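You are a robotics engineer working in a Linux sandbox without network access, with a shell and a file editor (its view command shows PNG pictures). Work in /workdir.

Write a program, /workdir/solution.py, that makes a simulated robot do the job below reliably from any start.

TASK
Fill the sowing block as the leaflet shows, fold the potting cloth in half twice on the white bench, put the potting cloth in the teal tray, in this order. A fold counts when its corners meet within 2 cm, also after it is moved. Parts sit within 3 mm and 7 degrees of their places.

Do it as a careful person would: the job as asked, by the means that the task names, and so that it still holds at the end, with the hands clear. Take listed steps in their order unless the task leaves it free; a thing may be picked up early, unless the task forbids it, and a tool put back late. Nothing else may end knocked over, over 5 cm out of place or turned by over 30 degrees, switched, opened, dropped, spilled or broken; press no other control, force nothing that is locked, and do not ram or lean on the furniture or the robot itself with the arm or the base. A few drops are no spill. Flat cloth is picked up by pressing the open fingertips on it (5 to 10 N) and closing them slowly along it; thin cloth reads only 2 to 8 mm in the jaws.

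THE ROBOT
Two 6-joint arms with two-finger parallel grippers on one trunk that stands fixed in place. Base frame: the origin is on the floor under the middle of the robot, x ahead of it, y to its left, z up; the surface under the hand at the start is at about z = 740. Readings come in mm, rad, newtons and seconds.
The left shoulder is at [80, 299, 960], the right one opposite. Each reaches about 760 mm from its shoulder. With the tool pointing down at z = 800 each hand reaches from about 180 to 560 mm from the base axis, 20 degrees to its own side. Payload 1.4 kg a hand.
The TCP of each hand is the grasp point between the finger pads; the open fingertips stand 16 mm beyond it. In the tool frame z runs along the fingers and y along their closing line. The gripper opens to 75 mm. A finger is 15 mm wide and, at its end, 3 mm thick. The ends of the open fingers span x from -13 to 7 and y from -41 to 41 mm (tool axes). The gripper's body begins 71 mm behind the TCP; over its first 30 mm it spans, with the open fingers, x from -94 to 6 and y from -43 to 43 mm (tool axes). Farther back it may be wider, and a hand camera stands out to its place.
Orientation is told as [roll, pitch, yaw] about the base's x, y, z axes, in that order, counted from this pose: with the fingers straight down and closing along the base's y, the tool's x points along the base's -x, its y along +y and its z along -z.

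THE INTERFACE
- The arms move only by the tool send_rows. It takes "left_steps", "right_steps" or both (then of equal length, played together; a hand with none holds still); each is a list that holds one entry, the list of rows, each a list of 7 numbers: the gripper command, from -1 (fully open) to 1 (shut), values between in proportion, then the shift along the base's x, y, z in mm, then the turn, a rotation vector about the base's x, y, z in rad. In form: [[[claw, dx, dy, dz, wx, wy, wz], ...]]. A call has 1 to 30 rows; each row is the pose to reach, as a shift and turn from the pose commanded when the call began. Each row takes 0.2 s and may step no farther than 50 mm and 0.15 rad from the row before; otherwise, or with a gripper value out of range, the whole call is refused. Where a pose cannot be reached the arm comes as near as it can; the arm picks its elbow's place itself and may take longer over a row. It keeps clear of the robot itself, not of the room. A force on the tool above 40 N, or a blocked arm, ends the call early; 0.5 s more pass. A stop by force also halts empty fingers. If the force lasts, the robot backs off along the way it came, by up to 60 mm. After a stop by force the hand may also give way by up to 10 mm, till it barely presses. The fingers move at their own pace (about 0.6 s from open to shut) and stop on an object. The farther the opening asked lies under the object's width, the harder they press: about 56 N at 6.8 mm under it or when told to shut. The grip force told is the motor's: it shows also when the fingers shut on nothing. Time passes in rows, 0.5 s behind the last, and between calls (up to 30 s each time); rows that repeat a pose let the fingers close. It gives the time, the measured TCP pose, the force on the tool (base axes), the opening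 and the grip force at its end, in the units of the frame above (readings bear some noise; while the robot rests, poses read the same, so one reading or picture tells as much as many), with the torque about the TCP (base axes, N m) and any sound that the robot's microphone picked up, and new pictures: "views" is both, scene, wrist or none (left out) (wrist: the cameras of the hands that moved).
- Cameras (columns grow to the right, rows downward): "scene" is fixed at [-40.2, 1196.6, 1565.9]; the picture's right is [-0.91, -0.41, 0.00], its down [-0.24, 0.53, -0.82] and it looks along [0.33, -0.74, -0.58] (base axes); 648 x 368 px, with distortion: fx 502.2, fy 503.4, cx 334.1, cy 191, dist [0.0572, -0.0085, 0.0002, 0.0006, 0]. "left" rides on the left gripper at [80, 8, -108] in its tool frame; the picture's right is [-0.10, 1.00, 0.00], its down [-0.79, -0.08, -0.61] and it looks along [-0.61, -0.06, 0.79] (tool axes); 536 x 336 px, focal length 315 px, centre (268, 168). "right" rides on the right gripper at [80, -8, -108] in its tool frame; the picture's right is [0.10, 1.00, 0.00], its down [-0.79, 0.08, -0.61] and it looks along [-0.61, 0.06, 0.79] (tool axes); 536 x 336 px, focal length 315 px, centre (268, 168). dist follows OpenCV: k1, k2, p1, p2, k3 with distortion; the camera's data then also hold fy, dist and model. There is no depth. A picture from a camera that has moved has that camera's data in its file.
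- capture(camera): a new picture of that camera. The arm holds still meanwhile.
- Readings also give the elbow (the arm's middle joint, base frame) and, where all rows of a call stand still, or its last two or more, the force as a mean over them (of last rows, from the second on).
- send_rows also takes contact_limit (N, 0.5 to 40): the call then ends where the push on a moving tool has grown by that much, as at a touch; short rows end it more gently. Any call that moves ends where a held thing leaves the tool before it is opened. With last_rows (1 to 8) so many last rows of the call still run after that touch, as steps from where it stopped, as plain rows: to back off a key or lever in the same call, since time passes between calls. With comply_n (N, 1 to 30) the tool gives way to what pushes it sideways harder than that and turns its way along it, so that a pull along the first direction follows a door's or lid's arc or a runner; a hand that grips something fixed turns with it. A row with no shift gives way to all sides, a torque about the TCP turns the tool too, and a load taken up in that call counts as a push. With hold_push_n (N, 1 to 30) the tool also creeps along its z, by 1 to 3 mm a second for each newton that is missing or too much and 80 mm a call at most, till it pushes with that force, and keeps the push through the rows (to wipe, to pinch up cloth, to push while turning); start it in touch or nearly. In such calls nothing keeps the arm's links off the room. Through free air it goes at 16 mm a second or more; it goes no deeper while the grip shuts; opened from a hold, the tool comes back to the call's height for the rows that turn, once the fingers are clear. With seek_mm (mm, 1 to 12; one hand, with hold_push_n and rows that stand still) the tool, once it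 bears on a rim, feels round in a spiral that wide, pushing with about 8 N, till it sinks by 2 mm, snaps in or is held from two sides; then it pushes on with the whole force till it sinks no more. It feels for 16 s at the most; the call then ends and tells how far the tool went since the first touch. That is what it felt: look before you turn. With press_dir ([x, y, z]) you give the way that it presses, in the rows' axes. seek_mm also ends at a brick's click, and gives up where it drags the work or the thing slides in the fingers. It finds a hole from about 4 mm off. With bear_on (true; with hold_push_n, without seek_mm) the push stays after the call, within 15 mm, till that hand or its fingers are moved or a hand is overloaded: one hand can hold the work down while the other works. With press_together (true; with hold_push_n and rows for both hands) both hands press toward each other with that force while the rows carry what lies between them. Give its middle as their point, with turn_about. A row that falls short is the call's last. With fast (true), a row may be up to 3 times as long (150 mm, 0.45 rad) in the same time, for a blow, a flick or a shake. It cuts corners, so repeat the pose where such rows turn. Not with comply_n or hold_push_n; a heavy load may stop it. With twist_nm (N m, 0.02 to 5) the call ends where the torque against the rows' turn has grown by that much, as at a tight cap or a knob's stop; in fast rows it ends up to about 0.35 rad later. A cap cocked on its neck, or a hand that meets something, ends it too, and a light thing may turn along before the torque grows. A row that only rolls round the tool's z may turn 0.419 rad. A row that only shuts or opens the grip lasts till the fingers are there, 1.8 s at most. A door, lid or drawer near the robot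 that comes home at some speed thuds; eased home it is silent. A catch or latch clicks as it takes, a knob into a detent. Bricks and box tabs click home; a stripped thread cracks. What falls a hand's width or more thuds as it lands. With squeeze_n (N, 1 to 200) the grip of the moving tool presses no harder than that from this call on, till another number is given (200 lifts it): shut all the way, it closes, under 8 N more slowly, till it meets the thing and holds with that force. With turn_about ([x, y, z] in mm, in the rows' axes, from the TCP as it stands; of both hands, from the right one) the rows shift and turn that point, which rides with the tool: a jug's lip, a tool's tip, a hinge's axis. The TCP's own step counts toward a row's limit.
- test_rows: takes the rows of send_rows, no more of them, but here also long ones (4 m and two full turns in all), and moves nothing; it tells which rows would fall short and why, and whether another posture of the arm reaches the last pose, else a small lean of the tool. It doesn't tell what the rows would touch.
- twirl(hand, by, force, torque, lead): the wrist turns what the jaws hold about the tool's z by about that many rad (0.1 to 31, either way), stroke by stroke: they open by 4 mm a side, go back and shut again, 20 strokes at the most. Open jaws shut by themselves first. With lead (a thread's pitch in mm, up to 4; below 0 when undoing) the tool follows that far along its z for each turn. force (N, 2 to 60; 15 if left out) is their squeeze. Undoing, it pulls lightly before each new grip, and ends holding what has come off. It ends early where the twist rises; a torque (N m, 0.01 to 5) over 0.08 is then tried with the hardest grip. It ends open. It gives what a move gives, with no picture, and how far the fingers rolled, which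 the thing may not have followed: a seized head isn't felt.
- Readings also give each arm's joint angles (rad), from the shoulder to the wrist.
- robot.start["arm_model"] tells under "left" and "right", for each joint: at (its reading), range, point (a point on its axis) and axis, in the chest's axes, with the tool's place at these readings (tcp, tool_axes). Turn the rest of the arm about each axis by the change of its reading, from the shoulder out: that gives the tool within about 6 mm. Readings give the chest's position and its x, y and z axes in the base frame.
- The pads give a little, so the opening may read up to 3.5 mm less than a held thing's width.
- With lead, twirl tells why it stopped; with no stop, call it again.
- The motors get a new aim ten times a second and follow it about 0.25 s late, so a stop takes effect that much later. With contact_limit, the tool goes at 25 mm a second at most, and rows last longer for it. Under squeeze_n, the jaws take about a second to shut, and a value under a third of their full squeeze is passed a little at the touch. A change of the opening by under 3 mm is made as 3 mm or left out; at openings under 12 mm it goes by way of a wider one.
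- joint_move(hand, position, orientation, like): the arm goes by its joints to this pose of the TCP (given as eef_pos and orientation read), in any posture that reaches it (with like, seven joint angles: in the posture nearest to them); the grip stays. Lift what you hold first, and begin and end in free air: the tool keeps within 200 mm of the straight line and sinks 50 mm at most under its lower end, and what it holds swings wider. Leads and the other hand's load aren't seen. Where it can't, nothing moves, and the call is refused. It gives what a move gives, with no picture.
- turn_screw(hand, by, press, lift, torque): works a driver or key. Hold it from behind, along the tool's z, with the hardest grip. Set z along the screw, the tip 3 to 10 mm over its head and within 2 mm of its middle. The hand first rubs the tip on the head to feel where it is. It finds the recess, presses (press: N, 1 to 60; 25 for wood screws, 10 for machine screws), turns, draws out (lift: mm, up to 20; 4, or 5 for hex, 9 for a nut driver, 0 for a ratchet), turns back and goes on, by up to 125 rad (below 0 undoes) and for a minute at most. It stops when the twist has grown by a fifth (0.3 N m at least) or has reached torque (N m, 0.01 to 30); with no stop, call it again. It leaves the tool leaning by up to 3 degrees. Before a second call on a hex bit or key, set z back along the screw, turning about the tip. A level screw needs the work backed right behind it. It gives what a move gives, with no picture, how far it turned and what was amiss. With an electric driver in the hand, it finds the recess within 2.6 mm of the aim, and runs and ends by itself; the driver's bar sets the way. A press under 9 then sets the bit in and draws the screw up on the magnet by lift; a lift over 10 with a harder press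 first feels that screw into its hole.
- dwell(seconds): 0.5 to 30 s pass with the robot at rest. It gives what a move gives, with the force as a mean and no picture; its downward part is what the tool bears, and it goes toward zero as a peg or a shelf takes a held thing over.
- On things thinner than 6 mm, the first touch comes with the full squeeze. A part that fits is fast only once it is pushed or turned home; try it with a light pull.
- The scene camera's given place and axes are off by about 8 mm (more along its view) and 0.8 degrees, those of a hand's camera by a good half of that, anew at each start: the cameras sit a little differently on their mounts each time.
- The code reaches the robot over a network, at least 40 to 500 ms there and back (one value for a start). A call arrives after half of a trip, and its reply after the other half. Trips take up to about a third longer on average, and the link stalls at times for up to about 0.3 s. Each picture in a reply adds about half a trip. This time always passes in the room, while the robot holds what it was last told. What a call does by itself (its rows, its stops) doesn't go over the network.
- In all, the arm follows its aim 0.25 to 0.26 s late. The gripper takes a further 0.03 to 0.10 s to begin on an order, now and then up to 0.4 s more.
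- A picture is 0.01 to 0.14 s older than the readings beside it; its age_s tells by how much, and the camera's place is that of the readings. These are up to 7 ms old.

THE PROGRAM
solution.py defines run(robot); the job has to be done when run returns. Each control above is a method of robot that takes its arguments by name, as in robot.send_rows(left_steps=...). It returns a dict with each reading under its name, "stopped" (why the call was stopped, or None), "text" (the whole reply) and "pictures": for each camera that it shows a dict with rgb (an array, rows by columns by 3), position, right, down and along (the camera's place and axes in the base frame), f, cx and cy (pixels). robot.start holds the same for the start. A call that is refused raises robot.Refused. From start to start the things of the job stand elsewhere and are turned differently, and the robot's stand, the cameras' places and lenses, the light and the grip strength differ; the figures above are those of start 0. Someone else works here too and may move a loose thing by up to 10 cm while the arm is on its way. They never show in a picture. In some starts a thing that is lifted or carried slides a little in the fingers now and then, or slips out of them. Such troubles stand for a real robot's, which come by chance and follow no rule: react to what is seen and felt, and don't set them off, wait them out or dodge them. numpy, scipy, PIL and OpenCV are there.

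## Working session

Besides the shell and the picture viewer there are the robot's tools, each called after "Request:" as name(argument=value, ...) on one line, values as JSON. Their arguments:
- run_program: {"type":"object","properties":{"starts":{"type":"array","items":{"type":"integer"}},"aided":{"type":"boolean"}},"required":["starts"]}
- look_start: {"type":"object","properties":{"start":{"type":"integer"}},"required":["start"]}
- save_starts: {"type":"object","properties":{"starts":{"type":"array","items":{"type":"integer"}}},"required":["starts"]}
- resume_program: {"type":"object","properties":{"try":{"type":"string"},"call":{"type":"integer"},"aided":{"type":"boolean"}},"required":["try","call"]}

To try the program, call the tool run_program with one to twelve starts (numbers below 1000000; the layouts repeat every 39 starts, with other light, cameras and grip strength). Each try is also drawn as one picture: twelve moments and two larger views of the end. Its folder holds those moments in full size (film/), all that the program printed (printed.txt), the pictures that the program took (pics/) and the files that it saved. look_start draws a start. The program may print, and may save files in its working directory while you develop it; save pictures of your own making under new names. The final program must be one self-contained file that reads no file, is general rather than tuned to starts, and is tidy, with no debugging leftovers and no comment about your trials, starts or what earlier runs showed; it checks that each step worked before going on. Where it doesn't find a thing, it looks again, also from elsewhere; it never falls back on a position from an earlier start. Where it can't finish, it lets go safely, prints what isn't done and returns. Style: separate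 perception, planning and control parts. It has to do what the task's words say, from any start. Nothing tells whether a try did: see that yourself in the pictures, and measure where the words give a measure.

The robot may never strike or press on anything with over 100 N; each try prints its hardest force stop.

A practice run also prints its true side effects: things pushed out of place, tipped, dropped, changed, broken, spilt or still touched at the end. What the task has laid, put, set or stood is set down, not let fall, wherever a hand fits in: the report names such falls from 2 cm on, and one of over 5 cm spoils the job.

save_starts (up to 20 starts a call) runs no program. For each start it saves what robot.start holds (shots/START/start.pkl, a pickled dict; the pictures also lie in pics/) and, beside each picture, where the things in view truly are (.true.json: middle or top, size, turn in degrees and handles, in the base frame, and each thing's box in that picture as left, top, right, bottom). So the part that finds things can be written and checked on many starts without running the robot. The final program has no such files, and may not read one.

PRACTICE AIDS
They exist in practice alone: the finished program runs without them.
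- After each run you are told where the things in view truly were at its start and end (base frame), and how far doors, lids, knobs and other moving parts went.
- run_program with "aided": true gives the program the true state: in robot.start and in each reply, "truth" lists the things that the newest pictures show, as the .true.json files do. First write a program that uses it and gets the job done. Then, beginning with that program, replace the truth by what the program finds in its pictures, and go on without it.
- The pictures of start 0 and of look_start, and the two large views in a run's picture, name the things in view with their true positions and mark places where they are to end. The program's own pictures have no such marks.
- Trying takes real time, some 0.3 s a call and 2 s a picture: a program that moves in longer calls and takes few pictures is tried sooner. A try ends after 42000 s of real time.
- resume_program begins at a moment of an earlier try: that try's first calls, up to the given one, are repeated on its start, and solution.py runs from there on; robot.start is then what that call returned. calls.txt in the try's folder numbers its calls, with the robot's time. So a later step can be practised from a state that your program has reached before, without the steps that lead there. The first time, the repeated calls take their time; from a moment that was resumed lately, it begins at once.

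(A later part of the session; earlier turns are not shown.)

```bash
cd /workdir; cat dev/cx.py dev/x5.py dev/devhead.py dev/build.sh dev/pic.py
```

```text
# cloth experiment helpers (truth based)
TILTS=np.arange(-24,49,4)*DEG
def tip_pose(tip,yaw,tilt):
    axes=tool_pose(np.zeros(3),yaw,tilt)
    return shifted(axes,tip-apply(axes,[0,0,Hand.TIP])+5.5*np.abs(np.sin(tilt))[...,None]*UP)
def tilted(arm,tips,yaw,liked=0.0,first=None,gap=20):
    tips=np.array(tips,float); yaw=np.broadcast_to(yaw,len(tips))
    poses=tip_pose(tips[:,None],yaw[:,None],np.broadcast_to(TILTS,(len(tips),len(TILTS)))); q=arm.rig.joints_for(poses)
    cost=np.abs(TILTS-np.reshape(liked,(-1,1)))+100*~reachable(arm.kinematics,q)+2*soft(q[...,2],.75,.36)+20*soft(body_clearance(arm.kinematics,q,gap),12,0)+soft(q[...,3],1.62,1.72)
    ch=np.abs(TILTS[:,None]-TILTS); ch=ch+30*(ch>9*DEG)
    tot=cost[0]+(0 if first is None else 30*(np.abs(TILTS-first)>9*DEG)); back=[]
    for c in cost[1:]:
        m=tot[None]+ch; back.append(m.argmin(1)); tot=m.min(1)+c
    k=[tot.argmin()]
    for b in back[::-1]: k.append(b[k[-1]])
    k=k[::-1]; say('   tilts',arm.side,(TILTS[k]/DEG).round().astype(int).tolist(),'cost',round(tot.min(),1))
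    return poses[np.arange(len(tips)),k]
def tilt_of(pose): return np.arctan2(pose[2,0],-pose[2,2])*-1
def tip_of(arm): return apply(arm.pose,[0,0,16])
def dense(pts,step):
    pts=np.array(pts,float); return np.concatenate([np.linspace(a,b,int(np.linalg.norm(b-a,axis=-1).max()/step)+2)[1:] for a,b in zip(pts,pts[1:])])
class X:
    def __init__(s,robot): s.robot,s.W=begin(robot); s.B=s.W.body; s.L,s.R=s.B.arms; s.yaw={}
    def shot(s,tag,*arms):
        s.B.read(s.robot.dwell(seconds=.5)); s.robot.capture(camera='scene'); n=_CLOCK[0]
        for a in arms: s.robot.capture(camera=a.side)
        t=s.robot.T['potting cloth']; C=np.array(t['own_corners']); say('SHOT',tag,n,C.astype(int).tolist(),'top',t['top_z'],'gaps',s.L.gap,s.R.gap); return C
    def go(s,way,step=20,liked=0.0,gaps=None,**k):
        arms=list(way); pts=dense(np.stack([[apply(a.goal,[0,0,16])-5.5*abs(a.goal[2,0])*UP,*way[a]] for a in arms],1),step)
        return s.B.follow_all({a:tilted(a,pts[:,i],s.yaw[a],liked,tilt_of(a.goal)) for i,a in enumerate(arms)},45,gaps,**k)
    def above(s,spots,yaws,gap,h=130,liked=0.0):
        s.yaw.update(yaws); P={a:tilted(a,[np.r_[p[:2],741+z] for z in np.linspace(h,0,5)],yaws[a],liked,gap=gap) for a,p in spots.items()}
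        s.B.play({a:high_way(a.kinematics,a.wanted,a.rig.joints_for(P[a][0])) for a in P},{a:gap for a in P})
        s.B.follow_all({a:[*P[a][1:-1],shifted(P[a][-1],8*UP)] for a in P},18,rest=1)
        for a in P: s.B.settle(a,shifted(P[a][-1],8*UP),[0,0,16],1.5,4)
        return {a:P[a][-1] for a in P}
    def pinch(s,P,press=14,move=None,rows=8):
        s.B.follow_all({a:[shifted(P[a],-press*UP)] for a in P},6,rest=2,touching=True)
        say('  pressed',[(tip_of(a)-apply(P[a],[0,0,16]),a.force,twist_between(P[a],a.pose)[3:]/DEG) for a in P])
        s.B.play({a:a.rig.joints_for(shifted(a.goal,np.linspace(0,1,rows+1)[1:,None]*(move[a] if move else np.zeros(3)))) for a in P},{a:0 for a in P},rest=3,touching=True,squeeze_n=200)
        say('  pinched',[(tip_of(a)-apply(P[a],[0,0,16]),a.gap) for a in P])
        s.B.follow_all({a:[shifted(a.goal,(press+4)*UP)] for a in P},8,touching=True)
        return all(a.gap>.7 for a in P)
    def release(s,arms,gap,up,rows=5,move=None):
        s.B.play({a:a.rig.joints_for(shifted(a.goal,np.linspace(0,1,rows+1)[1:,None]*(move[a] if move else np.zeros(3)))) for a in arms},{a:gap for a in arms},rest=1,touching=True)
        s.go({a:[tip_of(a)+np.array(up)*.25,tip_of(a)+up] for a in arms},15,liked=tilt_of(arms[0].goal))
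    def overview(s,tag,c):
        q={a:s.W.lookouts[a].covering(np.r_[c[:2],741]+level_shifts(170,34),0.,1)[0] for a in (s.R,)}
        s.W.park(s.L); s.B.travel(s.R,q[s.R],0.); return s.shot(tag,s.R)
def slay(x,gap=36,side=8,d=14,over=0,zend=752):
    L,R=x.L,x.R; C=x.shot('start'); C[:,2]=741
    ey=unit(C[0]-C[1]); ex=np.cross(ey,UP); sg={L:1,R:-1}; near={L:C[0],R:C[1]}
    spots={a:near[a]+ex*d-sg[a]*ey*(side+gap/2) for a in sg}
    for k in range(3):
        P=x.above(spots,{a:heading(ex) for a in sg},gap); x.shot('above',L,R)
        if x.pinch(P): break
        x.release([L,R],gap,[0,0,40]); C=x.shot('missed'); C[:,2]=741; near={L:C[0],R:C[1]}; spots={a:near[a]+ex*d-sg[a]*ey*(side+4+gap/2) for a in sg}
    x.shot('pinched',L,R)
    edge=x.robot.T['white bench']['top'][0]-345; X0=max(edge+25,250); mid=(spots[L]+spots[R])/2; half=np.linalg.norm(spots[L]-spots[R])/2-gap/2+6
    at=lambda pts:{a:[np.array([px,mid[1]+sg[a]*half,741+pz]) for px,pz in pts] for a in sg}
    x.go({a:[spots[a]+25*UP-sg[a]*ey*(gap/2-6)] for a in sg},12)
    for a in sg: x.yaw[a]=0
    ell=343-d
    x.go(at([(max(mid[0],X0)+10,120),(X0+10,260),(X0-15,ell+25)]),22); x.shot('hang',L,R)
    x.go(at([(X0+25,ell-12),(X0+90,ell-65)]),15); x.shot('touch')
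    x.go(at([(X0+185+over,ell-160-over)]),15); C=x.shot('half',L,R); C[:,2]=741
    bot={L:C[3],R:C[2]}; ey=unit(C[3]-C[2]); ex=np.cross(ey,UP); end={a:bot[a]+ex*d-sg[a]*ey*(side+gap-6) for a in sg}
    for a in sg: x.yaw[a]=heading(ex)
    x.go({a:[end[a]+ex*120+140*UP,end[a]+ex*30+50*UP] for a in sg},15); C=x.shot('before',L,R); C[:,2]=741
    bot={L:C[3],R:C[2]}; end={a:bot[a]+ex*d-sg[a]*ey*(side+gap-6) for a in sg}
    x.go({a:[end[a]+(zend-741)*UP] for a in sg},10); x.shot('landed',L,R)
    x.release([L,R],gap,[0,0,110],move={a:sg[a]*ey*(gap/2-6) for a in sg}); C=x.shot('fold1',L,R); say('RESULT1',C[0]-C[3],C[1]-C[2]); return C
def run(robot):
    x=X(robot)
    try:
        C=slay(x); x.overview('end',C.mean(0)+[80,0,0])
    except Exception: say('FAILED',traceback.format_exc())
import pickle, time, traceback
_TXT=open('log.txt','w'); _CLOCK=[0,0]; LIMIT=[1300]
def say(*a): print(f'[{_CLOCK[0]} {_CLOCK[1]:.0f}s]',*a,file=_TXT,flush=True)
np.set_printoptions(precision=2,suppress=True,linewidth=200)
class Recorder:
    def __init__(s,robot):
        s.robot=robot; s.start=robot.start; s.Refused=robot.Refused; s.f=open('log.pkl','wb'); pickle.dump(('start',{},robot.start),s.f); s.T={}; s.note(robot.start)
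    def note(s,r):
        for t in r.get('truth',[]): s.T[t['name']]=t
    def __getattr__(s,n):
        def call(**k):
            r=getattr(s.robot,n)(**k); pickle.dump((n,k,r),s.f); s.f.flush(); _CLOCK[0]+=1; _CLOCK[1]=r.get('time_s',_CLOCK[1]); s.note(r); s.last=r
            if _CLOCK[1]>LIMIT[0]: LIMIT[0]=1e9; raise TimeoutError('dev limit')
            if r.get('stopped') or (n=='send_rows' and 'out of reach' in r['text']): say('STOP',r['stopped'],r['text'][:300])
            return r
        return call
def mark(view,tag,outline=None,pose=None,usable=None,pts=()):
    im=(view.edges**2-8).clip(0,255)
    if usable is not None: im[usable<.5]=im[usable<.5]*[1,.75,1]+[20,0,20]
    im=im.clip(0,255).astype(np.uint8)
    if outline is not None: pts=apply(pose,outline(apply(np.linalg.inv(pose),view.camera[:3,3]))[0])
    for u in (view.project(np.array(pts))+.5 if len(pts) else ()):
        if 0<=u[0]<im.shape[1] and 0<=u[1]<im.shape[0]: im[int(u[1]),int(u[0])]=(0,255,255)
    cv2.imwrite(f'm{_CLOCK[0]:04d}_{tag}.jpg',np.ascontiguousarray(im[::-1,::-1,::-1]),[1,92])
#!/bin/bash
# build.sh [experiment.py] : dev build with recorder;  build.sh final : tidy build
cd /workdir
if [ "$1" = final ]; then cat src/*.py | grep -v '# DEV$' > solution.py; else
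cat src/*.py dev/devhead.py > dev/lib.py
if [ -n "$1" ]; then (cd dev; cat lib.py cals.py "$@") > solution.py; else cat dev/lib.py dev/devrun.py > solution.py; fi; fi
python3 -m py_compile solution.py
"""pic.py RUN n1 mN[:tag] RUN2 ... : raw pictures of those calls (or marks, with prefix m) -> view/a.png"""
import sys,glob; from common import *
ims=[]
for a in sys.argv[1:]:
    if '_start' in a: run=a; L=None
    elif a[0]=='m':
        n,_,t=a[1:].partition(':')
        for f in sorted(glob.glob(f'/workdir/runs/{run}/m{int(n):04d}_{t}*.jpg')): ims.append(label(cv2.imread(f)[...,::-1],run[9:]+' '+f.split('/')[-1][:-4]))
    else:
        L=L or calls(run)
        for c,p in L[int(a)][2]['pictures'].items(): ims.append(label(p['rgb'] if c=='scene' else p['rgb'][::-1,::-1],run[9:]+' '+a+c))
save('a.png',grid(ims,3 if len(ims)>4 else 2))
```

```bash
cd /workdir; cat src/00_head.py src/10_things.py src/60_control.py
```

```text
"""Fill the sowing block, fold the potting cloth twice and put it in the teal tray.

Lengths are in mm and angles in rad. Poses are 4x4 matrices, in the base frame unless said otherwise.
The file runs from geometry and the models of the things through perception, planning and control to the job.
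"""
import itertools
from dataclasses import dataclass

import cv2
import numpy as np
from scipy.optimize import least_squares
from scipy.spatial.transform import Rotation

DEG = np.pi / 180
UP = np.array([0.0, 0.0, 1.0])


class Failure(Exception):
    """A step that did not work."""


# ======================================================================================================
# Geometry
# ======================================================================================================

def rot(vector):
    return Rotation.from_rotvec(vector).as_matrix()


def rotvec(matrix):
    return Rotation.from_matrix(matrix).as_rotvec()


def unit(vectors):
    return vectors / np.maximum(np.linalg.norm(vectors, axis=-1, keepdims=True), 1e-9)


def wrap(angle):
    return (angle + np.pi) % (2 * np.pi) - np.pi


def heading(vector):
    return np.arctan2(vector[..., 1], vector[..., 0])


def grid_of(*axes):
    """All combinations of the values on the axes, one to a row."""
    return np.stack(np.meshgrid(*axes, indexing="ij"), -1).reshape(-1, len(axes)).astype(float)


def about(axis, angles):
    """Turns about a coordinate axis, for one angle or an array of them."""
    i, j = (axis + 1) % 3, (axis + 2) % 3
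    turns = np.zeros(np.shape(angles) + (3, 3))
    turns[..., axis, axis] = 1
    turns[..., i, i] = turns[..., j, j] = np.cos(angles)
    turns[..., j, i] = np.sin(angles)
    turns[..., i, j] = -np.sin(angles)
    return turns


def pose_of(position, axes=np.eye(3)):
    position = np.asarray(position, float)
    pose = np.zeros(np.broadcast_shapes(position.shape[:-1], axes.shape[:-2]) + (4, 4))
    pose[..., :3, :3], pose[..., :3, 3], pose[..., 3, 3] = axes, position, 1
    return pose


def apply(pose, points):
    """Points given in the pose's frame, in the outer frame; a stack of poses gives a stack of points."""
    points = np.asarray(points, float)
    origin = pose[..., :3, 3] if points.ndim == 1 else pose[..., None, :3, 3]
    return points @ np.swapaxes(pose[..., :3, :3], -1, -2) + origin


def nudged(pose, twist):
    """The pose shifted by twist[:3] and turned about its own origin by twist[3:], in outer axes."""
    return pose_of(pose[..., :3, 3] + twist[..., :3], rot(twist[..., 3:]) @ pose[..., :3, :3])


def twist_between(start, end):
    turn = end[..., :3, :3] @ np.swapaxes(start[..., :3, :3], -1, -2)
    return np.concatenate([end[..., :3, 3] - start[..., :3, 3], rotvec(turn)], -1)


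def shifted(pose, shift):
    return pose_of(pose[..., :3, 3] + shift, pose[..., :3, :3])


def tool_pose(position, yaw=0.0, tilt=0.0, lean=0.0):
    """Fingers down and closing across the yaw; tilt points them ahead, lean to the left."""
    return pose_of(position, about(2, yaw) @ about(0, lean) @ about(1, np.pi - np.asarray(tilt)))


def poses_between(start, end, step, turn=0.11):
    """Evenly spaced poses after start up to end."""
    twist = twist_between(start, end)
    size = np.linalg.norm(twist.reshape(-1, 2, 3), axis=2) / [step, turn]
    return np.array([nudged(start, twist * share) for share in np.linspace(0, 1, int(size.max()) + 2)[1:]])


class Kinematics:
    """An arm as heading, shoulder, elbow, wrist pitch, wrist swing and roll; works on stacks of poses."""

    LIMITS = np.array([[-2.4, 2.4], [-1.45, 1.95], [0.36, 2.7], [-1.2, 1.72], [-1.45, 1.45], [-1.93, 1.93]])

    def __init__(self, start, side):
        model = start["arm_model"][side]
        points, axes = np.array(model["point"]), np.array(model["axis"])
        wrist = points[5] + axes[5] * ((points[6] - points[5]) @ axes[5])
        self.base = np.array(start["chest position"]) + [points[0, 0], points[0, 1], points[1, 2]]
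        self.setback = np.linalg.norm((points[1] - points[0])[:2])
        self.links = np.linalg.norm([points[3] - points[1], points[4] - points[3], wrist - points[4]], axis=1)
        self.hand = np.array(model["tool_axes"]) @ (model["tcp"] - wrist)

    def chain(self, joints):
        """The places of shoulder, elbow, wrist pitch joint and wrist centre."""
        pitch = np.cumsum(joints[..., 1:4], -1)
        zero = np.zeros_like(pitch[..., :1])
        out = self.setback + np.cumsum(np.concatenate([zero, self.links * np.sin(pitch)], -1), -1)
        up = np.cumsum(np.concatenate([zero, self.links * np.cos(pitch)], -1), -1)
        return self.base + np.stack([out * np.cos(joints[..., :1]), out * np.sin(joints[..., :1]), up], -1)

    def forward(self, joints):
        axes = (about(2, joints[..., 0]) @ about(1, joints[..., 1:4].sum(-1))
                @ about(0, joints[..., 4]) @ about(2, joints[..., 5]))
        return pose_of(self.chain(joints)[..., 3, :] + axes @ self.hand, axes)

    def inverse(self, pose):
        wrist = apply(pose, -self.hand) - self.base
        bearing = heading(wrist)
        axes = about(2, -bearing) @ pose[..., :3, :3]
        pitch = np.arctan2(axes[..., 0, 2], axes[..., 2, 2]) % (2 * np.pi)
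        swing = -np.arcsin(np.clip(axes[..., 1, 2], -1, 1))
        roll = np.arctan2(axes[..., 1, 0], axes[..., 1, 1])
        upper, fore, last = self.links
        out = np.hypot(wrist[..., 0], wrist[..., 1]) - self.setback - last * np.sin(pitch)
        up = wrist[..., 2] - last * np.cos(pitch)
        elbow = np.arccos(np.clip((out**2 + up**2 - upper**2 - fore**2) / (2 * upper * fore), -1, 1))
        shoulder = np.arctan2(out, up) - np.arctan2(fore * np.sin(elbow), upper + fore * np.cos(elbow))
        return np.stack([bearing, shoulder, elbow, pitch - shoulder - elbow, swing, roll], -1)

    def levers(self, joints):
        """How hard the hand's weight turns each joint, in units of a 300 mm lever."""
        pose, chain = self.forward(joints), self.chain(joints)
        arms = apply(pose, [-44.0, 0.0, -130.0])[..., None, :] - chain
        plane = about(2, joints[..., 0])
        swing_axis = (plane @ about(1, joints[..., 1:4].sum(-1)))[..., 0]
        axes = np.stack([plane[..., 1]] * 3 + [swing_axis], -2)
        levers = np.zeros(joints.shape)
        levers[..., 1:5] = (np.cross(arms, -UP) * axes).sum(-1) / 300
        return levers


# ======================================================================================================
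# The things: hand, block and parts
# ======================================================================================================

BENCH = 740.0
TRUNK_MIDDLE, TRUNK_HALF = np.array([0.0, 0.0, 827.0]), np.array([160.0, 430.0, 33.0])


def line_points(start, end, step):
    """Points along a line, away from its ends, and its direction at each."""
    start, end = np.asarray(start, float), np.asarray(end, float)
    count = max(2, int(np.linalg.norm(end - start) / step))
    shares = np.arange(1, count + 1)[:, None] / (count + 1)
    return start + (end - start) * shares, np.tile(unit(end - start), (count, 1))


def joined(pieces):
    return tuple(np.concatenate(column) for column in zip(*pieces))


class Hand:
    """The gripper's shape in the tool frame."""

    OPEN = 75.0
    TIP = 16.0
    FINGER_OUTLINE = np.array([[6.4, 23, -50], [6, 7.2, -11.3], [5.9, 2.4, 16], [5, 0, 16], [-5.2, 0, 16],
                               [-17.2, 0, 2.9], [-40.7, 0, -33]])

    @classmethod
    def outline(cls, gap):
        corners = [(cls.FINGER_OUTLINE + [0, gap / 2, 0]) * [1, side, 1] for side in (1, -1)]
        return joined(line_points(a, b, 2.5) for finger in corners for a, b in zip(finger, finger[1:]))

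    @classmethod
    def hulls(cls, gap):
        """Convex pieces that together cover what the hand's own camera sees of it."""
        tip = [[6, 0, 16], [6, 2.4, 16], [-5.2, 0, 16], [-17.2, 0, 2.9], [6, 7.2, -11.3], [6, 0, -11.3], [-27, 0, -12]]
        root = [[6, 7.2, -11.3], [6, 0, -11.3], [-27, 0, -12], [6.4, 23, -50], [6.4, 24, -70], [6, 0, -70], [-65, 0, -70]]
        plate = grid_of([8, -30], [-70, 70], [-63, -75])
        return [(np.array(piece) + [0, gap / 2, 0]) * [1, side, 1] for piece in (tip, root) for side in (1, -1)] + [plate]

    @classmethod
    def balls(cls, gap):
        """Rows of x, y, z and radius that fill the fingers, the body and the camera."""
        rows = []
        for z in (14.5, 9, 2, -6, -15, -25, -36, -48, -58):
            back = np.interp(z, [-47, -33, -14, 4, 16], [-88, -58, -38, -19, -7])
            radius = np.interp(z, [-50, -11, 16], [23, 7.2, 2.6]) / 2
            for x in np.linspace(back + radius, 6 - radius, int((6 - back) / (4 + radius)) + 1):
                rows += [[x, side * (gap / 2 + radius), z, radius] for side in (1, -1)]
        rows += [[x, y, -77, 15] for x in (-82, -57, -32, -7) for y in (-42, -14, 14, 42)]
        rows += [[x, 0, -122, 9] for x in (0, 18, 36, 54, 72)]
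        return np.array(rows + [[90, 0, -122, 24], [-44, 0, -115, 36], [-44, 0, -185, 70]])


class Block:
    """The sowing block. Its frame lies in the middle of its top, with y toward the colour marks."""

    HALF = np.array([128.0, 58.0])
    HEIGHT = 28.0
    TOP = BENCH + HEIGHT
    CHAMFER = 1.2
    HOLE_DEPTH = 18.0
    HOLES = np.array([[x, y, 0.0] for y in (30, -30) for x in (-102, -51, 0, 51, 102)])
    BORES = np.array([24, 24, 24, 24, 24, 38, 32, 28, 31, 26]) / 2
    CORNERS = np.c_[HALF * [[-1, -1], [1, -1], [1, 1], [-1, 1]], np.zeros(4)]

    @classmethod
    def outline(cls, eye):
        """The edges seen from a point: points and directions."""
        pieces = []
        for a, b in zip(cls.CORNERS, np.roll(cls.CORNERS, -1, 0)):
            pieces.append(line_points(a, b, 4))
            if (eye - a) @ np.cross(b - a, UP) > 0:
                pieces.append(line_points(a - cls.HEIGHT * UP, b - cls.HEIGHT * UP, 4))
        for hole in cls.HOLES[:5]:
            mark = hole + [[-12, 16.5, 0.2], [12, 16.5, 0.2], [12, 25, 0.2], [-12, 25, 0.2]]
            pieces += [line_points(a, b, 3) for a, b in zip(mark, np.roll(mark, -1, 0))]
        turns = about(2, np.arange(32) * np.pi / 16)
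        for hole, bore in zip(cls.HOLES, cls.BORES):
            inner = hole + turns[..., 0] * bore - cls.CHAMFER * UP
            covered = ((eye - inner) * turns[..., 0]).sum(1) > (eye - inner)[:, 2]
            pieces.append((np.where(covered[:, None], hole + turns[..., 0] * (bore + cls.CHAMFER), inner), turns[..., 1]))
        return joined(pieces)

    @classmethod
    def hull(cls):
        return np.r_[cls.CORNERS, cls.CORNERS - cls.HEIGHT * UP]

    @classmethod
    def distance(cls, points):
        """Distance from points in the block's frame to its body."""
        beyond = np.abs(points + cls.HEIGHT / 2 * UP) - np.r_[cls.HALF, cls.HEIGHT / 2]
        return np.linalg.norm(np.maximum(beyond, 0), axis=-1) + np.minimum(beyond.max(-1), 0)


# ======================================================================================================
# Control
# ======================================================================================================

class Arm:
    """One arm's readings and commands. The command leads the wanted joints by the lag that friction causes.

    The load is a list of hulls in the tool frame.
    """

    FRICTION = np.array([1.5, 4.0, 2.0, 0.7, 1.0, 1.2]) / 1000

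    def __init__(self, start, side):
        self.side, self.rig = side, Rig(start, side)
        self.kinematics = self.rig.kinematics
        self.touching = True
        self.read(start)
        self.take_stock()
        self.opening, self.load = self.gap, []

    def read(self, reply):
        self.joints = self.kinematics.inverse(read_pose(reply, self.side))
        self.gap = reply[self.side + "_finger_gap"]
        self.force = np.array(reply[self.side + "_contact_force"])
        if not self.touching:
            self.lag = self.command - self.joints

    def take_stock(self):
        """Go on from where the arm stands, as the robot does after a call that ended early."""
        self.command, self.lag, self.drift = self.joints, np.zeros(6), np.zeros(6)

    @property
    def pose(self):
        return self.rig.tool(self.joints)

    @property
    def wanted(self):
        return self.command - self.lag

    @property
    def goal(self):
        return self.rig.tool(self.wanted)

    def rows(self, commands, gaps):
        origin = self.kinematics.forward(self.command)
        return [[float(np.clip(1 - 2 * gap / Hand.OPEN, -1, 1)), *map(float, twist_between(origin, pose))]
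                for pose, gap in zip(self.kinematics.forward(commands), gaps)]


class Body:
    """Moves the arms and takes their pictures."""

    def __init__(self, robot):
        self.robot = robot
        self.left, self.right = self.arms = Arm(robot.start, "left"), Arm(robot.start, "right")

    def read(self, reply):
        for arm in self.arms:
            arm.read(reply)
        return reply

    def play(self, ways, gaps=None, rest=0, touching=False, **options):
        """Lead arms through wanted joint values while their fingers go evenly to new gaps.

        Tells whether all rows ran. In free air the lag is measured anew at the end.
        """
        count = max(len(way) for way in ways.values())
        tracks = {}
        for arm, way in ways.items():
            way = np.r_[way, np.repeat(way[-1:], count + rest - len(way), 0)]
            ahead = way[np.minimum(np.arange(len(way)) + 1, len(way) - 1)] - np.r_[[arm.wanted], way[:-1]]
            lags = []
            for step in ahead:
                drift = np.where(np.abs(step) > 0.0004, np.sign(step), arm.drift)
                arm.lag, arm.drift = arm.lag + arm.FRICTION * (drift - arm.drift), drift
                lags.append(arm.lag)
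            gap = (gaps or {}).get(arm, arm.opening)
            tracks[arm] = way + lags, np.interp(np.arange(1, len(way) + 1), [0, count], [arm.opening, gap])
        for first in range(0, count + rest, 30):
            part = {arm: (commands[first:first + 30], widths[first:first + 30]) for arm, (commands, widths) in tracks.items()}
            steps = {arm.side + "_steps": [arm.rows(*part[arm])] for arm in part}
            reply = self.robot.send_rows(views="none", **steps, **options)
            for arm, (commands, widths) in part.items():
                arm.command, arm.opening, arm.touching = commands[-1], widths[-1], touching
            self.read(reply)
            if reply["stopped"] or "out of reach" in reply["text"]:
                for arm in part:
                    arm.take_stock()
                return False
        return True

    def allows(self, arm, poses):
        """Whether the robot finds these tool poses within its reach and clear of itself."""
        rows = arm.rows(arm.rig.joints_for(poses), [arm.opening] * len(poses))
        return "short" not in self.robot.test_rows(**{arm.side + "_steps": [rows]})["text"]

    def follow_all(self, courses, step=30.0, gaps=None, **options):
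        """Move tools in straight lines through equally many poses each, in step with each other."""
        stops = np.array([[arm.goal, *poses] for arm, poses in courses.items()])
        lines = np.concatenate([poses_between(stops[:, k], stops[:, k + 1], step) for k in range(stops.shape[1] - 1)])
        return self.play({arm: arm.rig.joints_for(lines[:, k]) for k, arm in enumerate(courses)}, gaps, **options)

    def follow(self, arm, poses, step=30.0, **options):
        return self.follow_all({arm: poses}, step, **options)

    def travel(self, arm, joints, gap=None):
        """Go from one raised posture to another."""
        if np.abs(joints - arm.wanted).max() < 0.02 and gap in (None, arm.opening):
            return True
        return self.play({arm: high_way(arm.kinematics, arm.wanted, joints, arm.load)}, None if gap is None else {arm: gap}, rest=1)

    def settle(self, arm, pose, point, across=0.6, upright=2.0, tries=6):
        """Correct the arm till a point that rides with the tool is where the pose puts it; tells whether it is.

        Small level misses are left to the wrist, whose friction throws the tool off least.
        """
        for _ in range(tries):
            miss = apply(arm.pose, point) - apply(pose, point)
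            say('   settle',miss,twist_between(pose,arm.pose)[3:]/DEG)  # DEV
            if np.hypot(*miss[:2]) < across and abs(miss[2]) < upright:
                return True
            steps = np.eye(6)[3:5] * 0.001
            slopes = (apply(arm.rig.tool(arm.joints + steps), point) - apply(arm.pose, point)).T
            turns = np.linalg.solve(slopes[:2], -0.85 * miss[:2])
            if abs(miss[2] + slopes[2] @ turns) < upright and np.abs(turns).max() < 25:
                self.play({arm: (arm.wanted + turns @ steps)[None]}, rest=1)
            else:
                self.follow(arm, [nudged(arm.pose, 0.8 * twist_between(arm.pose, pose))], 3.0, rest=1)
        return False

    def grip(self, arm, gap, force=200):
        """Open or shut the fingers, and tell the gap that they reach."""
        self.play({arm: arm.wanted[None]}, {arm: gap}, rest=1, touching=True, squeeze_n=force)
        return arm.gap

    def look(self, arm):
        """A picture taken at rest."""
        for _ in range(3):
            before = arm.pose
            self.read(self.robot.dwell(seconds=0.5))
            if np.abs(twist_between(before, arm.pose) * [1, 1, 1, 150, 150, 150]).max() < 1.0:
                break
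        return View(self.robot.capture(camera=arm.side)["pictures"][arm.side], arm.rig, arm.joints, arm.gap, arm.load)
```

```bash
cd /workdir; cat src/20_see.py src/40_plan.py
```

```text
# ======================================================================================================
# Perception: pictures and edges
# ======================================================================================================

def sample(image, pixels):
    """The image's values at sub-pixel places of any array shape; zero outside."""
    flat = np.zeros((-(-max(pixels.size, 2) // 1024) * 512, 2), np.float32)
    count = pixels.size // 2
    flat[:count] = pixels.reshape(-1, 2)
    values = cv2.remap(image, flat.reshape(-1, 512, 2), None, cv2.INTER_LINEAR)
    return values.reshape(len(flat), -1)[:count].reshape(pixels.shape[:-1] + image.shape[2:])


def soft(value, low, high):
    """0 at low, 1 at high, linear between."""
    return np.clip((value - low) / (high - low), 0, 1).astype(np.float32)


class Lens:
    """A pinhole camera model."""

    def __init__(self, picture):
        self.focal = picture["f"]
        self.centre = np.array([picture["cx"], picture["cy"]]) - 0.5
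        self.shape = picture["rgb"].shape[:2]

    def project(self, camera, points):
        local = apply(np.linalg.inv(camera), points)
        pixels = local[..., :2] / np.maximum(local[..., 2:], 1.0) * self.focal + self.centre
        return np.clip(pixels, -5000, 5000)

    def free_of(self, camera, hulls, margin=3):
        """1 where none of the convex bodies covers the picture, with a margin in pixels."""
        free = np.ones(self.shape, np.uint8)
        for hull in hulls:
            if apply(np.linalg.inv(camera), hull)[:, 2].min() > 5:
                cv2.fillConvexPoly(free, cv2.convexHull(np.round(self.project(camera, hull)).astype(np.int32)), 0)
        kernel = np.ones((2 * margin + 1,) * 2, np.uint8)
        return cv2.erode(free, kernel, borderType=cv2.BORDER_CONSTANT, borderValue=0).astype(np.float32)


class View:
    """A picture of a hand camera, with colours told relative to the bench's white."""

    def __init__(self, picture, rig, joints, gap, load=()):
        self.rig, self.lens, self.joints, self.gap, self.load = rig, rig.lens, joints, gap, load
        rgb = picture["rgb"].astype(np.float32)
        self.edges = cv2.GaussianBlur(np.sqrt(rgb + 8), (0, 0), 0.7)
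        right, down = (cv2.Sobel(self.edges, -1, *order, scale=1 / 8) for order in ((1, 0), (0, 1)))
        self.tensor = cv2.GaussianBlur(np.dstack([(right * right).sum(2), (right * down).sum(2), (down * down).sum(2)]), (0, 0), 1.2)
        self.place()
        smooth = cv2.GaussianBlur(rgb, (0, 0), 0.8) + 6
        relative = smooth / self.bench_white(smooth)
        self.light = relative.mean(2)
        self.red = np.log(relative[..., 0] / relative[..., 1])
        self.blue = np.log(relative[..., 2] / relative[..., 1])

    def place(self):
        """Take the camera's pose from the rig's present calibration."""
        self.tool = self.rig.tool(self.joints)
        self.camera = self.tool @ self.rig.mount
        pixels = grid_of(*map(np.arange, self.lens.shape))[:, ::-1]
        beyond = np.abs(self.on_plane(pixels, TRUNK_MIDDLE[2] + TRUNK_HALF[2]) - TRUNK_MIDDLE) - TRUNK_HALF
        past_trunk = (beyond[:, :2].max(1) > 8) | (self.camera[0, 3] > 250) | (self.camera[2, 3] < 860)
        self.free = self.lens.free_of(self.rig.mount, Hand.hulls(self.gap)) * past_trunk.reshape(self.lens.shape)

    def bench_white(self, rgb):
        pixels = grid_of(np.arange(0, self.lens.shape[1], 4), np.arange(0, self.lens.shape[0], 4))
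        colours, spots = sample(rgb, pixels), self.on_plane(pixels, BENCH)
        plain = ((sample(self.free, pixels) > 0.5) & (colours.max(1) < 1.35 * colours.min(1)) & (colours[:, 1] > 100)
                 & (np.abs(spots[:, 0] - 450) < 300) & (np.abs(spots[:, 1]) < 650))
        if plain.sum() > 150:
            self.rig.white = np.median(colours[plain], 0)
        return self.rig.white

    def project(self, points):
        return self.lens.project(self.camera, points)

    def on_plane(self, pixels, height):
        rays = np.concatenate([(pixels - self.lens.centre) / self.lens.focal, np.ones_like(pixels[..., :1])], -1)
        rays = rays @ self.camera[:3, :3].T
        return self.camera[:3, 3] + rays * (height - self.camera[2, 3]) / np.minimum(rays[..., 2:], -1e-3)

    def free_of(self, hulls, margin=2):
        return self.free * self.lens.free_of(self.camera, hulls, margin)

    def normals(self, points, directions):
        """Pixels of points on an edge, and the edge's normals in the picture."""
        pixels = self.project(points)
        along = unit(self.project(points + directions * 0.5) - pixels)
        return pixels, along[..., ::-1] * [1, -1]

    def find_edges(self, pixels, normals, reach):
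        """Offset and weight of the strongest colour edge within reach along each normal."""
        steps = np.arange(-reach - 0.5, reach + 0.51, 0.25)
        profile = sample(self.edges, pixels[:, None] + steps[:, None] * normals[:, None])
        slope, steps = np.linalg.norm(profile[:, 4:] - profile[:, :-4], axis=2), steps[2:-2]
        peak, strength = slope.argmax(1), slope.max(1)
        crest = np.maximum(slope - 0.8 * strength[:, None], 0) * (np.abs(steps - steps[peak, None]) < 1.1)
        offsets = (crest * steps).sum(1) / (crest.sum(1) + 1e-9)
        return offsets, np.minimum(strength / 1.2, 1) * (peak > 0) * (peak < len(steps) - 1)


@dataclass
class Fit:
    pose: np.ndarray
    covariance: np.ndarray
    support: float
    count: int


def spread_of(shift, turn, axes=np.eye(3)):
    """Information matrix of a pose known to these standard deviations along and about the axes."""
    scaled = np.kron(np.eye(2), axes) / np.r_[np.broadcast_to(shift, 3), np.broadcast_to(turn, 3)]
    return scaled @ scaled.T


def snap(view, usable, outline, pose, shifts):
    """Of the shifted poses, the one whose outline lies on the strongest edges, and that strength from 0 to 1."""
    points, directions = outline(apply(np.linalg.inv(pose), view.camera[:3, 3]))
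    normals = view.normals(apply(pose, points), directions @ pose[:3, :3].T)[1]
    pixels = view.project(apply(pose, points) + shifts[:, None])
    step = np.linalg.norm(sample(view.edges, pixels + 0.8 * normals) - sample(view.edges, pixels - 0.8 * normals), axis=2)
    seen = sample(usable, pixels)
    strengths = (seen * step / (step + 0.9)).sum(1) / (seen.sum(1) + 0.2 * len(points))
    return shifted(pose, shifts[strengths.argmax()]), strengths.max()


def align(sights, outline, pose, information, reaches, prior=None):
    """Move a thing's pose till its outline lies on the edges in the pictures.

    sights are pairs of a view and a mask of its usable pixels; information tells how firmly the pose is tied to
    the prior. The support is the share of the visible outline that ends on an edge.
    """
    prior = pose if prior is None else prior
    hessian, support, count = information, 0.0, 0
    for reach in reaches:
        found = []
        for view, usable in sights:
            points, directions = outline(apply(np.linalg.inv(pose), view.camera[:3, 3]))
            pixels, normals = view.normals(apply(pose, points), directions @ pose[:3, :3].T)
            seen = sample(usable, pixels) > 0.99
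            offsets, weights = view.find_edges(pixels[seen], normals[seen], reach)
            found.append((view, points[seen], pixels[seen] + normals[seen] * offsets[:, None], normals[seen], weights))
        weights = np.concatenate([entry[4] for entry in found])

        def misses(trial):
            return np.concatenate([((view.project(apply(trial, points)) - goals) * normals).sum(1)
                                   for view, points, goals, normals, _ in found])

        for _ in range(3):
            miss = misses(pose)
            slopes = np.array([(misses(nudged(pose, step)) - miss) / step.sum()
                               for step in np.diag([0.01] * 3 + [1e-4] * 3)])
            weighted = slopes * (weights**2 / (1 + (miss / max(reach / 4, 0.4))**2))
            hessian = weighted @ slopes.T + information
            pose = nudged(pose, -np.linalg.solve(hessian, weighted @ miss + information @ twist_between(prior, pose)))
        count = len(weights)
        support = ((np.abs(misses(pose)) < 0.8) & (weights > 0.2)).sum() / max(count, 1)
    return Fit(pose, np.linalg.inv(hessian), support, count)


# ======================================================================================================
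# Perception: the block, and what it tells about the arms
# ======================================================================================================

def levelled(block):
    return pose_of([*block[:2, 3], Block.TOP], about(2, heading(block[:3, 0])))


def search_block(view, usable, middle, span, yaws):
    """The likeliest level pose of the block's pattern of wood and holes, within span of middle."""
    cell = 4.0
    wood = soft(view.red, 0.15, 0.3) * soft(-view.blue, 0.15, 0.3) * soft(view.light, 0.12, 0.2) * soft(view.light, 0.8, 0.6)
    around_light = cv2.morphologyEx(view.light, cv2.MORPH_CLOSE, np.ones((41, 41), np.uint8))
    evidence = np.dstack([2 * wood - 1, soft(view.light / around_light, 0.85, 0.55) * 2]) * usable[..., None]
    offsets = np.arange(-(span + 160) // cell, (span + 160) // cell + 1) * cell
    spots = grid_of(middle[0] + offsets, middle[1] + offsets, [Block.TOP]).reshape(len(offsets), -1, 3)
    woods, darks = cv2.split(sample(evidence, view.project(spots)))
    stencil = grid_of(np.arange(-38, 39) * cell, np.arange(-38, 39) * cell, [0])
    inside = (np.abs(spots[..., :2] - middle[:2]) <= span).all(-1)
    toward = -view.camera[:3, 2]
    best = (-np.inf, None)
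    for yaw in yaws:
        local = stencil @ about(2, yaw)
        rim = (np.linalg.norm(local[:, None] - Block.HOLES, axis=2) - Block.BORES).min(1)
        edge = (np.abs(local[:, :2]) - Block.HALF).max(1)
        zones = [(edge < -2) & (rim > 2), (edge > 4) & (edge < 14) & (stencil @ toward < 0), rim < -2]
        top, around, holes = ((zone / zone.sum()).reshape(77, 77).astype(np.float32) for zone in zones)
        score = np.where(inside, cv2.filter2D(woods, -1, top - 0.5 * around) + cv2.filter2D(darks, -1, holes - top), -9)
        if score.max() > best[0]:
            best = (score.max(), pose_of(spots[np.unravel_index(score.argmax(), score.shape)], about(2, yaw)))
    return best[1]


def find_block(view, usable_at, middle, span, yaws, flips=(0.0,)):
    """The best edge fit of the block around the search's result, which may be a hole's pitch off.

    usable_at gives the usable pixels for a pose of the block, or for an unknown one.
    """
    guess = search_block(view, usable_at(None), middle, span, yaws)
    guesses = [guess @ pose_of([slide, 0, 0], about(2, flip)) for slide in (0, -51, 51) for flip in flips]
    fits = [align([(view, usable_at(guess))], Block.outline, guess, spread_of(25, 4 * DEG), (9, 6, 4, 3, 2, 1.5))
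            for guess in guesses]
    return max(fits, key=lambda fit: fit.support * min(fit.count, 200))


class Rig:
    """Where an arm's tool and camera truly are, given its joint readings.

    The errors are a shift and turn of the workspace, which the joints follow only so far, joint offsets, sag under
    the hand's weight, and a shift and turn of the tool. The tool's place reads about true at the workspace's middle.
    """

    USUAL = np.r_[0, 0, 2, np.array([0, -0.5, 0, *[0] * 6, 0.25, 0.25, 0.8, 0.4]) * DEG, 0.7, 0, -1.1, 0, 0, 0]
    SPREAD = np.r_[12, 8, 3, np.array([0.3, 0.5, 1, 1, 0.3, 0.3, 2.8, 1.5, 3, 0.3, 0.4, 0.6, 0.7]) * DEG, [0.8] * 3, [0.25 * DEG] * 3]
    FOLLOWED = 0.15

    def __init__(self, start, side):
        picture = start["pictures"][side]
        self.kinematics, self.lens = Kinematics(start, side), Lens(picture)
        self.middle = np.array([400, self.kinematics.base[1], 850])
        self.errors = self.USUAL
        self.white = np.full(3, 180.0, np.float32)
        axes = rot(rotvec(np.array([picture["right"], picture["down"], picture["along"]]).T))
        self.mount = np.linalg.inv(read_pose(start, side)) @ pose_of(picture["position"], axes)

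    def bend(self, joints, errors):
        kinematics, small = self.kinematics, 1e-3
        move = pose_of(self.middle + small * errors[:3], rot(small * errors[3:6])) @ pose_of(-self.middle)
        follow = (kinematics.inverse(move @ kinematics.forward(joints)) - joints) / small
        follow *= self.FOLLOWED / np.maximum(np.abs(follow).max(-1, keepdims=True), self.FOLLOWED)
        return follow + errors[6:12] + kinematics.levers(joints) * np.r_[0, errors[12:16], 0]

    def tool(self, joints, errors=None):
        errors = self.errors if errors is None else errors
        return self.kinematics.forward(joints + self.bend(joints, errors)) @ pose_of(errors[16:19], rot(errors[19:]))

    def joints_for(self, tool, rounds=5):
        """The readings at which the tool truly has this pose."""
        joints = true = self.kinematics.inverse(tool @ np.linalg.inv(pose_of(self.errors[16:19], rot(self.errors[19:]))))
        for _ in range(rounds):
            joints = true - self.bend(joints, self.errors)
        return np.where(true[..., 2:3] > 0.25, joints, true)

    def fit_mount(self, view):
        """Correct the camera's place on the hand by the fingers' outline; tells whether that was found."""
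        points, directions = Hand.outline(view.gap)
        pixels, normals = view.normals(apply(view.tool, points), directions @ view.tool[:3, :3].T)
        grey = cv2.GaussianBlur(view.edges.mean(2), (0, 0), 2)
        slope = np.dstack([cv2.Sobel(grey, -1, 1, 0), cv2.Sobel(grey, -1, 0, 1)])
        shifts = grid_of(*[np.arange(-12, 12.1, 1.5)] * 3)
        across = (sample(slope, view.project(apply(view.tool, points + shifts[:, None]))) * normals).sum(2)
        guess = view.tool @ pose_of(shifts[np.minimum(np.abs(across), 3).sum(1).argmax()])
        fit = align([(view, self.lens.free_of(view.camera, []))], lambda eye: (points, directions), guess,
                    spread_of(8, 0.4 * DEG), (5, 3, 2, 1.5), view.tool)
        if fit.support > 0.6:
            self.mount = np.linalg.inv(fit.pose) @ view.camera
            view.place()
        return fit.support > 0.6


def read_pose(reply, side):
    axes = Rotation.from_euler("xyz", reply[side + "_orientation"]).as_matrix() @ about(1, np.pi)
    return pose_of(reply[side + "_eef_pos"], axes)


class Sighting:
    """The block's pose as one camera saw it, with the means to weigh a miss against it.

    Sightings with the same stay number saw the block at the same place.
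    """

    def __init__(self, view, fit, stay):
        self.rig, self.joints, self.stay = view.rig, view.joints, stay
        self.seen = np.linalg.inv(view.tool) @ fit.pose
        lever = fit.pose[:3, 3] - apply(view.tool, [0, 0, -170])
        play = np.block([[np.eye(3), np.cross(np.eye(3), lever).T], [np.zeros((3, 3)), np.eye(3)]])
        play = play * np.r_[[0.5] * 3, [0.12 * DEG] * 3]
        self.whiten = np.linalg.inv(np.linalg.cholesky(fit.covariance + play @ play.T))


def calibrate(sightings):
    """Fit the rigs' errors and the block's places to the sightings; gives its last place and each sighting's miss."""
    rigs, size = list(dict.fromkeys(sighting.rig for sighting in sightings)), len(Rig.SPREAD)
    joints, seen, whiten, stays = (np.array([getattr(sighting, name) for sighting in sightings])
                                   for name in ("joints", "seen", "whiten", "stay"))
    owners = np.array([rigs.index(sighting.rig) for sighting in sightings])

    def unpack(values):
        scaled, places = values[:size * len(rigs)].reshape(-1, size), values[size * len(rigs):].reshape(-1, 3)
        blocks = pose_of(places * [1, 1, 0] + Block.TOP * UP, about(2, places[:, 2] / 100))
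        return Rig.USUAL + scaled * Rig.SPREAD, blocks

    def misses(values):
        errors, blocks = unpack(values)
        tools, middles = np.zeros(seen.shape), []
        for k, rig in enumerate(rigs):
            poses = rig.tool(np.r_[joints[owners == k], [rig.kinematics.inverse(tool_pose(rig.middle))]], errors[k])
            tools[owners == k] = poses[:-1]
            middles.append((poses[-1, :3, 3] - rig.middle - [-1, -1, 2]) / 1.5)
        twists = twist_between(blocks[stays], tools @ seen)
        return np.concatenate([(whiten @ twists[..., None]).ravel(), *middles, values[:size * len(rigs)]])

    guess = [(rig.errors - Rig.USUAL) / Rig.SPREAD for rig in rigs]
    for k in np.unique(stays, return_index=True)[1]:
        block = sightings[k].rig.tool(joints[k]) @ seen[k]
        guess.append([*block[:2, 3], 100 * heading(block[:3, 0])])
    solution = least_squares(misses, np.concatenate(guess), loss="soft_l1", f_scale=2.5, max_nfev=20)
    errors, blocks = unpack(solution.x)
    for rig, found in zip(rigs, errors):
        rig.errors = found
    return blocks[-1], np.linalg.norm(solution.fun[:6 * len(sightings)].reshape(-1, 6), axis=1)


# ======================================================================================================
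# Planning: reach, clearance, ways and viewpoints
# ======================================================================================================

CARRY_HEIGHT = 850.0


def reachable(kinematics, joints):
    return ((joints > kinematics.LIMITS[:, 0]) & (joints < kinematics.LIMITS[:, 1])).all(-1)


def segment_distance(points, start, end):
    span = end - start
    share = np.clip(((points - start) * span).sum(-1) / (span * span).sum(-1), 0, 1)
    return np.linalg.norm(points - start - span * share[..., None], axis=-1)


def body_clearance(kinematics, joints, gap=45.0):
    """Room between the hand and the robot's trunk and the arm's own links."""
    fingers = [[x, side * (gap / 2 + y), z, radius] for side in (1, -1)
               for x, y, z, radius in ((0, 0, 10, 6), (0, 4, -18, 6), (-5, 12, -55, 11), (-9, 8, -80, 15), (-79, 8, -77, 15))]
    balls = np.array([*fingers, [90, 0, -122, 22], [45, 0, -122, 8], [-44, 0, -115, 36]])
    centres = apply(kinematics.forward(joints), balls[:, :3])
    chain = kinematics.chain(joints)[..., None, :]
    trunk = np.linalg.norm(np.maximum(np.abs(centres - TRUNK_MIDDLE) - TRUNK_HALF, 0), axis=-1)
    foot = segment_distance(centres, kinematics.base - 100 * UP, kinematics.base) - 38
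    upper = segment_distance(centres, chain[..., 0, :, :], chain[..., 1, :, :]) - 42
    fore = segment_distance(centres, chain[..., 1, :, :], chain[..., 2, :, :]) - 38
    return (np.minimum.reduce([trunk, foot, upper, fore]) - balls[:, 3]).min(-1)


def joint_way(kinematics, start, end, step=40.0):
    """Evenly spaced joint values after start up to end, in steps that one row can take."""
    poses = kinematics.forward(np.linspace(start, end, 13))
    shift = np.linalg.norm(np.diff(poses[:, :3, 3], axis=0), axis=1).max()
    turn = np.linalg.norm(rotvec(poses[1:, :3, :3] @ np.swapaxes(poses[:-1, :3, :3], 1, 2)), axis=1).max()
    return np.linspace(start, end, int(12 * max(shift / step, turn / 0.125)) + 2)[1:]


class Lookouts:
    """Postures of an arm from which its camera looks down on the bench from a safe height."""

    def __init__(self, rig):
        self.rig, kinematics = rig, rig.kinematics
        side = np.sign(kinematics.base[1])
        table = grid_of(np.arange(220, 541, 53), side * np.arange(-40, 641, 68), (895, 940, 985, 1030),
                        np.arange(-120, 121, 20) * DEG, np.arange(-22, 45, 11) * DEG)
        joints = kinematics.inverse(tool_pose(table[:, :3], table[:, 3], table[:, 4]))
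        joints = joints[reachable(kinematics, joints) & (joints[:, 2] > 0.5)]
        self.joints = joints[body_clearance(kinematics, joints) > 35]

    def sight(self, points, gap, postures=None, load=()):
        """For each posture and point: 1 if seen from close by, less from afar or at a slant, 0 if hidden."""
        lens, cameras = self.rig.lens, self.rig.tool(self.joints if postures is None else postures) @ self.rig.mount
        seen = sample(lens.free_of(self.rig.mount, [*Hand.hulls(gap), *load], 18), lens.project(cameras, points))
        rays = cameras[:, None, :3, 3] - points
        distance = np.linalg.norm(rays, axis=2)
        behind_trunk = (points[:, 0] + rays[..., 0] * (860 - points[:, 2]) / rays[..., 2]) < 178
        for hull in load:
            seen *= apply(cameras @ np.linalg.inv(self.rig.mount), hull)[..., 2:].min(1) > CARRY_HEIGHT - 6
        return seen * ~behind_trunk * soft(distance, 800, 330) * soft(rays[..., 2] / distance, 0.3, 0.55)

    def covering(self, points, gap, count, taken=(), load=()):
        """Postures that together show the points best, each unlike the others and those taken before."""
        sight, need, chosen = self.sight(points, gap, load=load), np.ones(len(points)), list(taken)
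        for _ in range(count):
            novelty = np.ones(len(sight))
            for joints in chosen:
                novelty *= 1 - 0.7 * np.exp(-((self.joints - joints)**2).sum(1))
            best = (sight @ need * novelty).argmax()
            need *= 1 - 0.65 * sight[best]
            chosen.append(self.joints[best])
        return chosen[len(taken):]

    def near(self, points, gap, joints, load=()):
        """The given posture if it shows the points well, or else a similar one that does."""
        postures = np.r_[[joints], self.joints]
        apart = np.linalg.norm((postures - joints) * [2, 1.5, 1, 1, 1.5, 0.7], axis=1)
        rating = self.sight(points, gap, postures, load).mean(1) - 0.2 * apart - 0.15 * (apart > 0)
        return postures[rating.argmax()]

    def spread(self, points, gap, count, taken):
        """Postures that show nearly all of the points and lie far apart in the joints."""
        sight = self.sight(points, gap).mean(1)
        pool, chosen = self.joints[sight > 0.72 * sight.max()], list(taken)
        for _ in range(count):
            apart = np.linalg.norm((pool[:, None] - np.array(chosen)) * [1.5, 1.5, 1, 1, 1.5, 0.7], axis=2)
            chosen.append(pool[apart.min(1).argmax()])
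        return chosen[len(taken):]


def shortest_tour(start, stops):
    stops, tour = list(stops), [start]
    while stops:
        tour.append(stops.pop(int(np.argmin([np.abs(stop - tour[-1]).max() for stop in stops]))))
    return tour[1:]


def high_way(kinematics, start, end, load=(), floor=CARRY_HEIGHT):
    """Joint values from one raised posture to another, bowed upward to keep the hand and its load above floor."""
    way, balls = joint_way(kinematics, start, end), np.array([*Hand.balls(40), *([*point, 0] for hull in load for point in hull)])
    bow = np.sin(np.linspace(0, np.pi, len(way) + 1)[1:, None])
    best = (-np.inf, way)
    for back, out in itertools.product((0, 0.1, 0.2, 0.35), (0, 0.25, 0.5)):
        trial = way + bow * [0, -back, 0, -out, 0, 0]
        height = (apply(kinematics.forward(trial), balls[:, :3])[..., 2] - balls[:, 3]).min(1)
        room = min(height.min() - min(floor, height[0], height[-1]) + 2, body_clearance(kinematics, trial).min() - 20, 0)
        if room > best[0]:
            best = (room, trial)
    stops = np.r_[[start], best[1]]
    return np.concatenate([joint_way(kinematics, a, b, 48) for a, b in zip(stops, stops[1:])])
```

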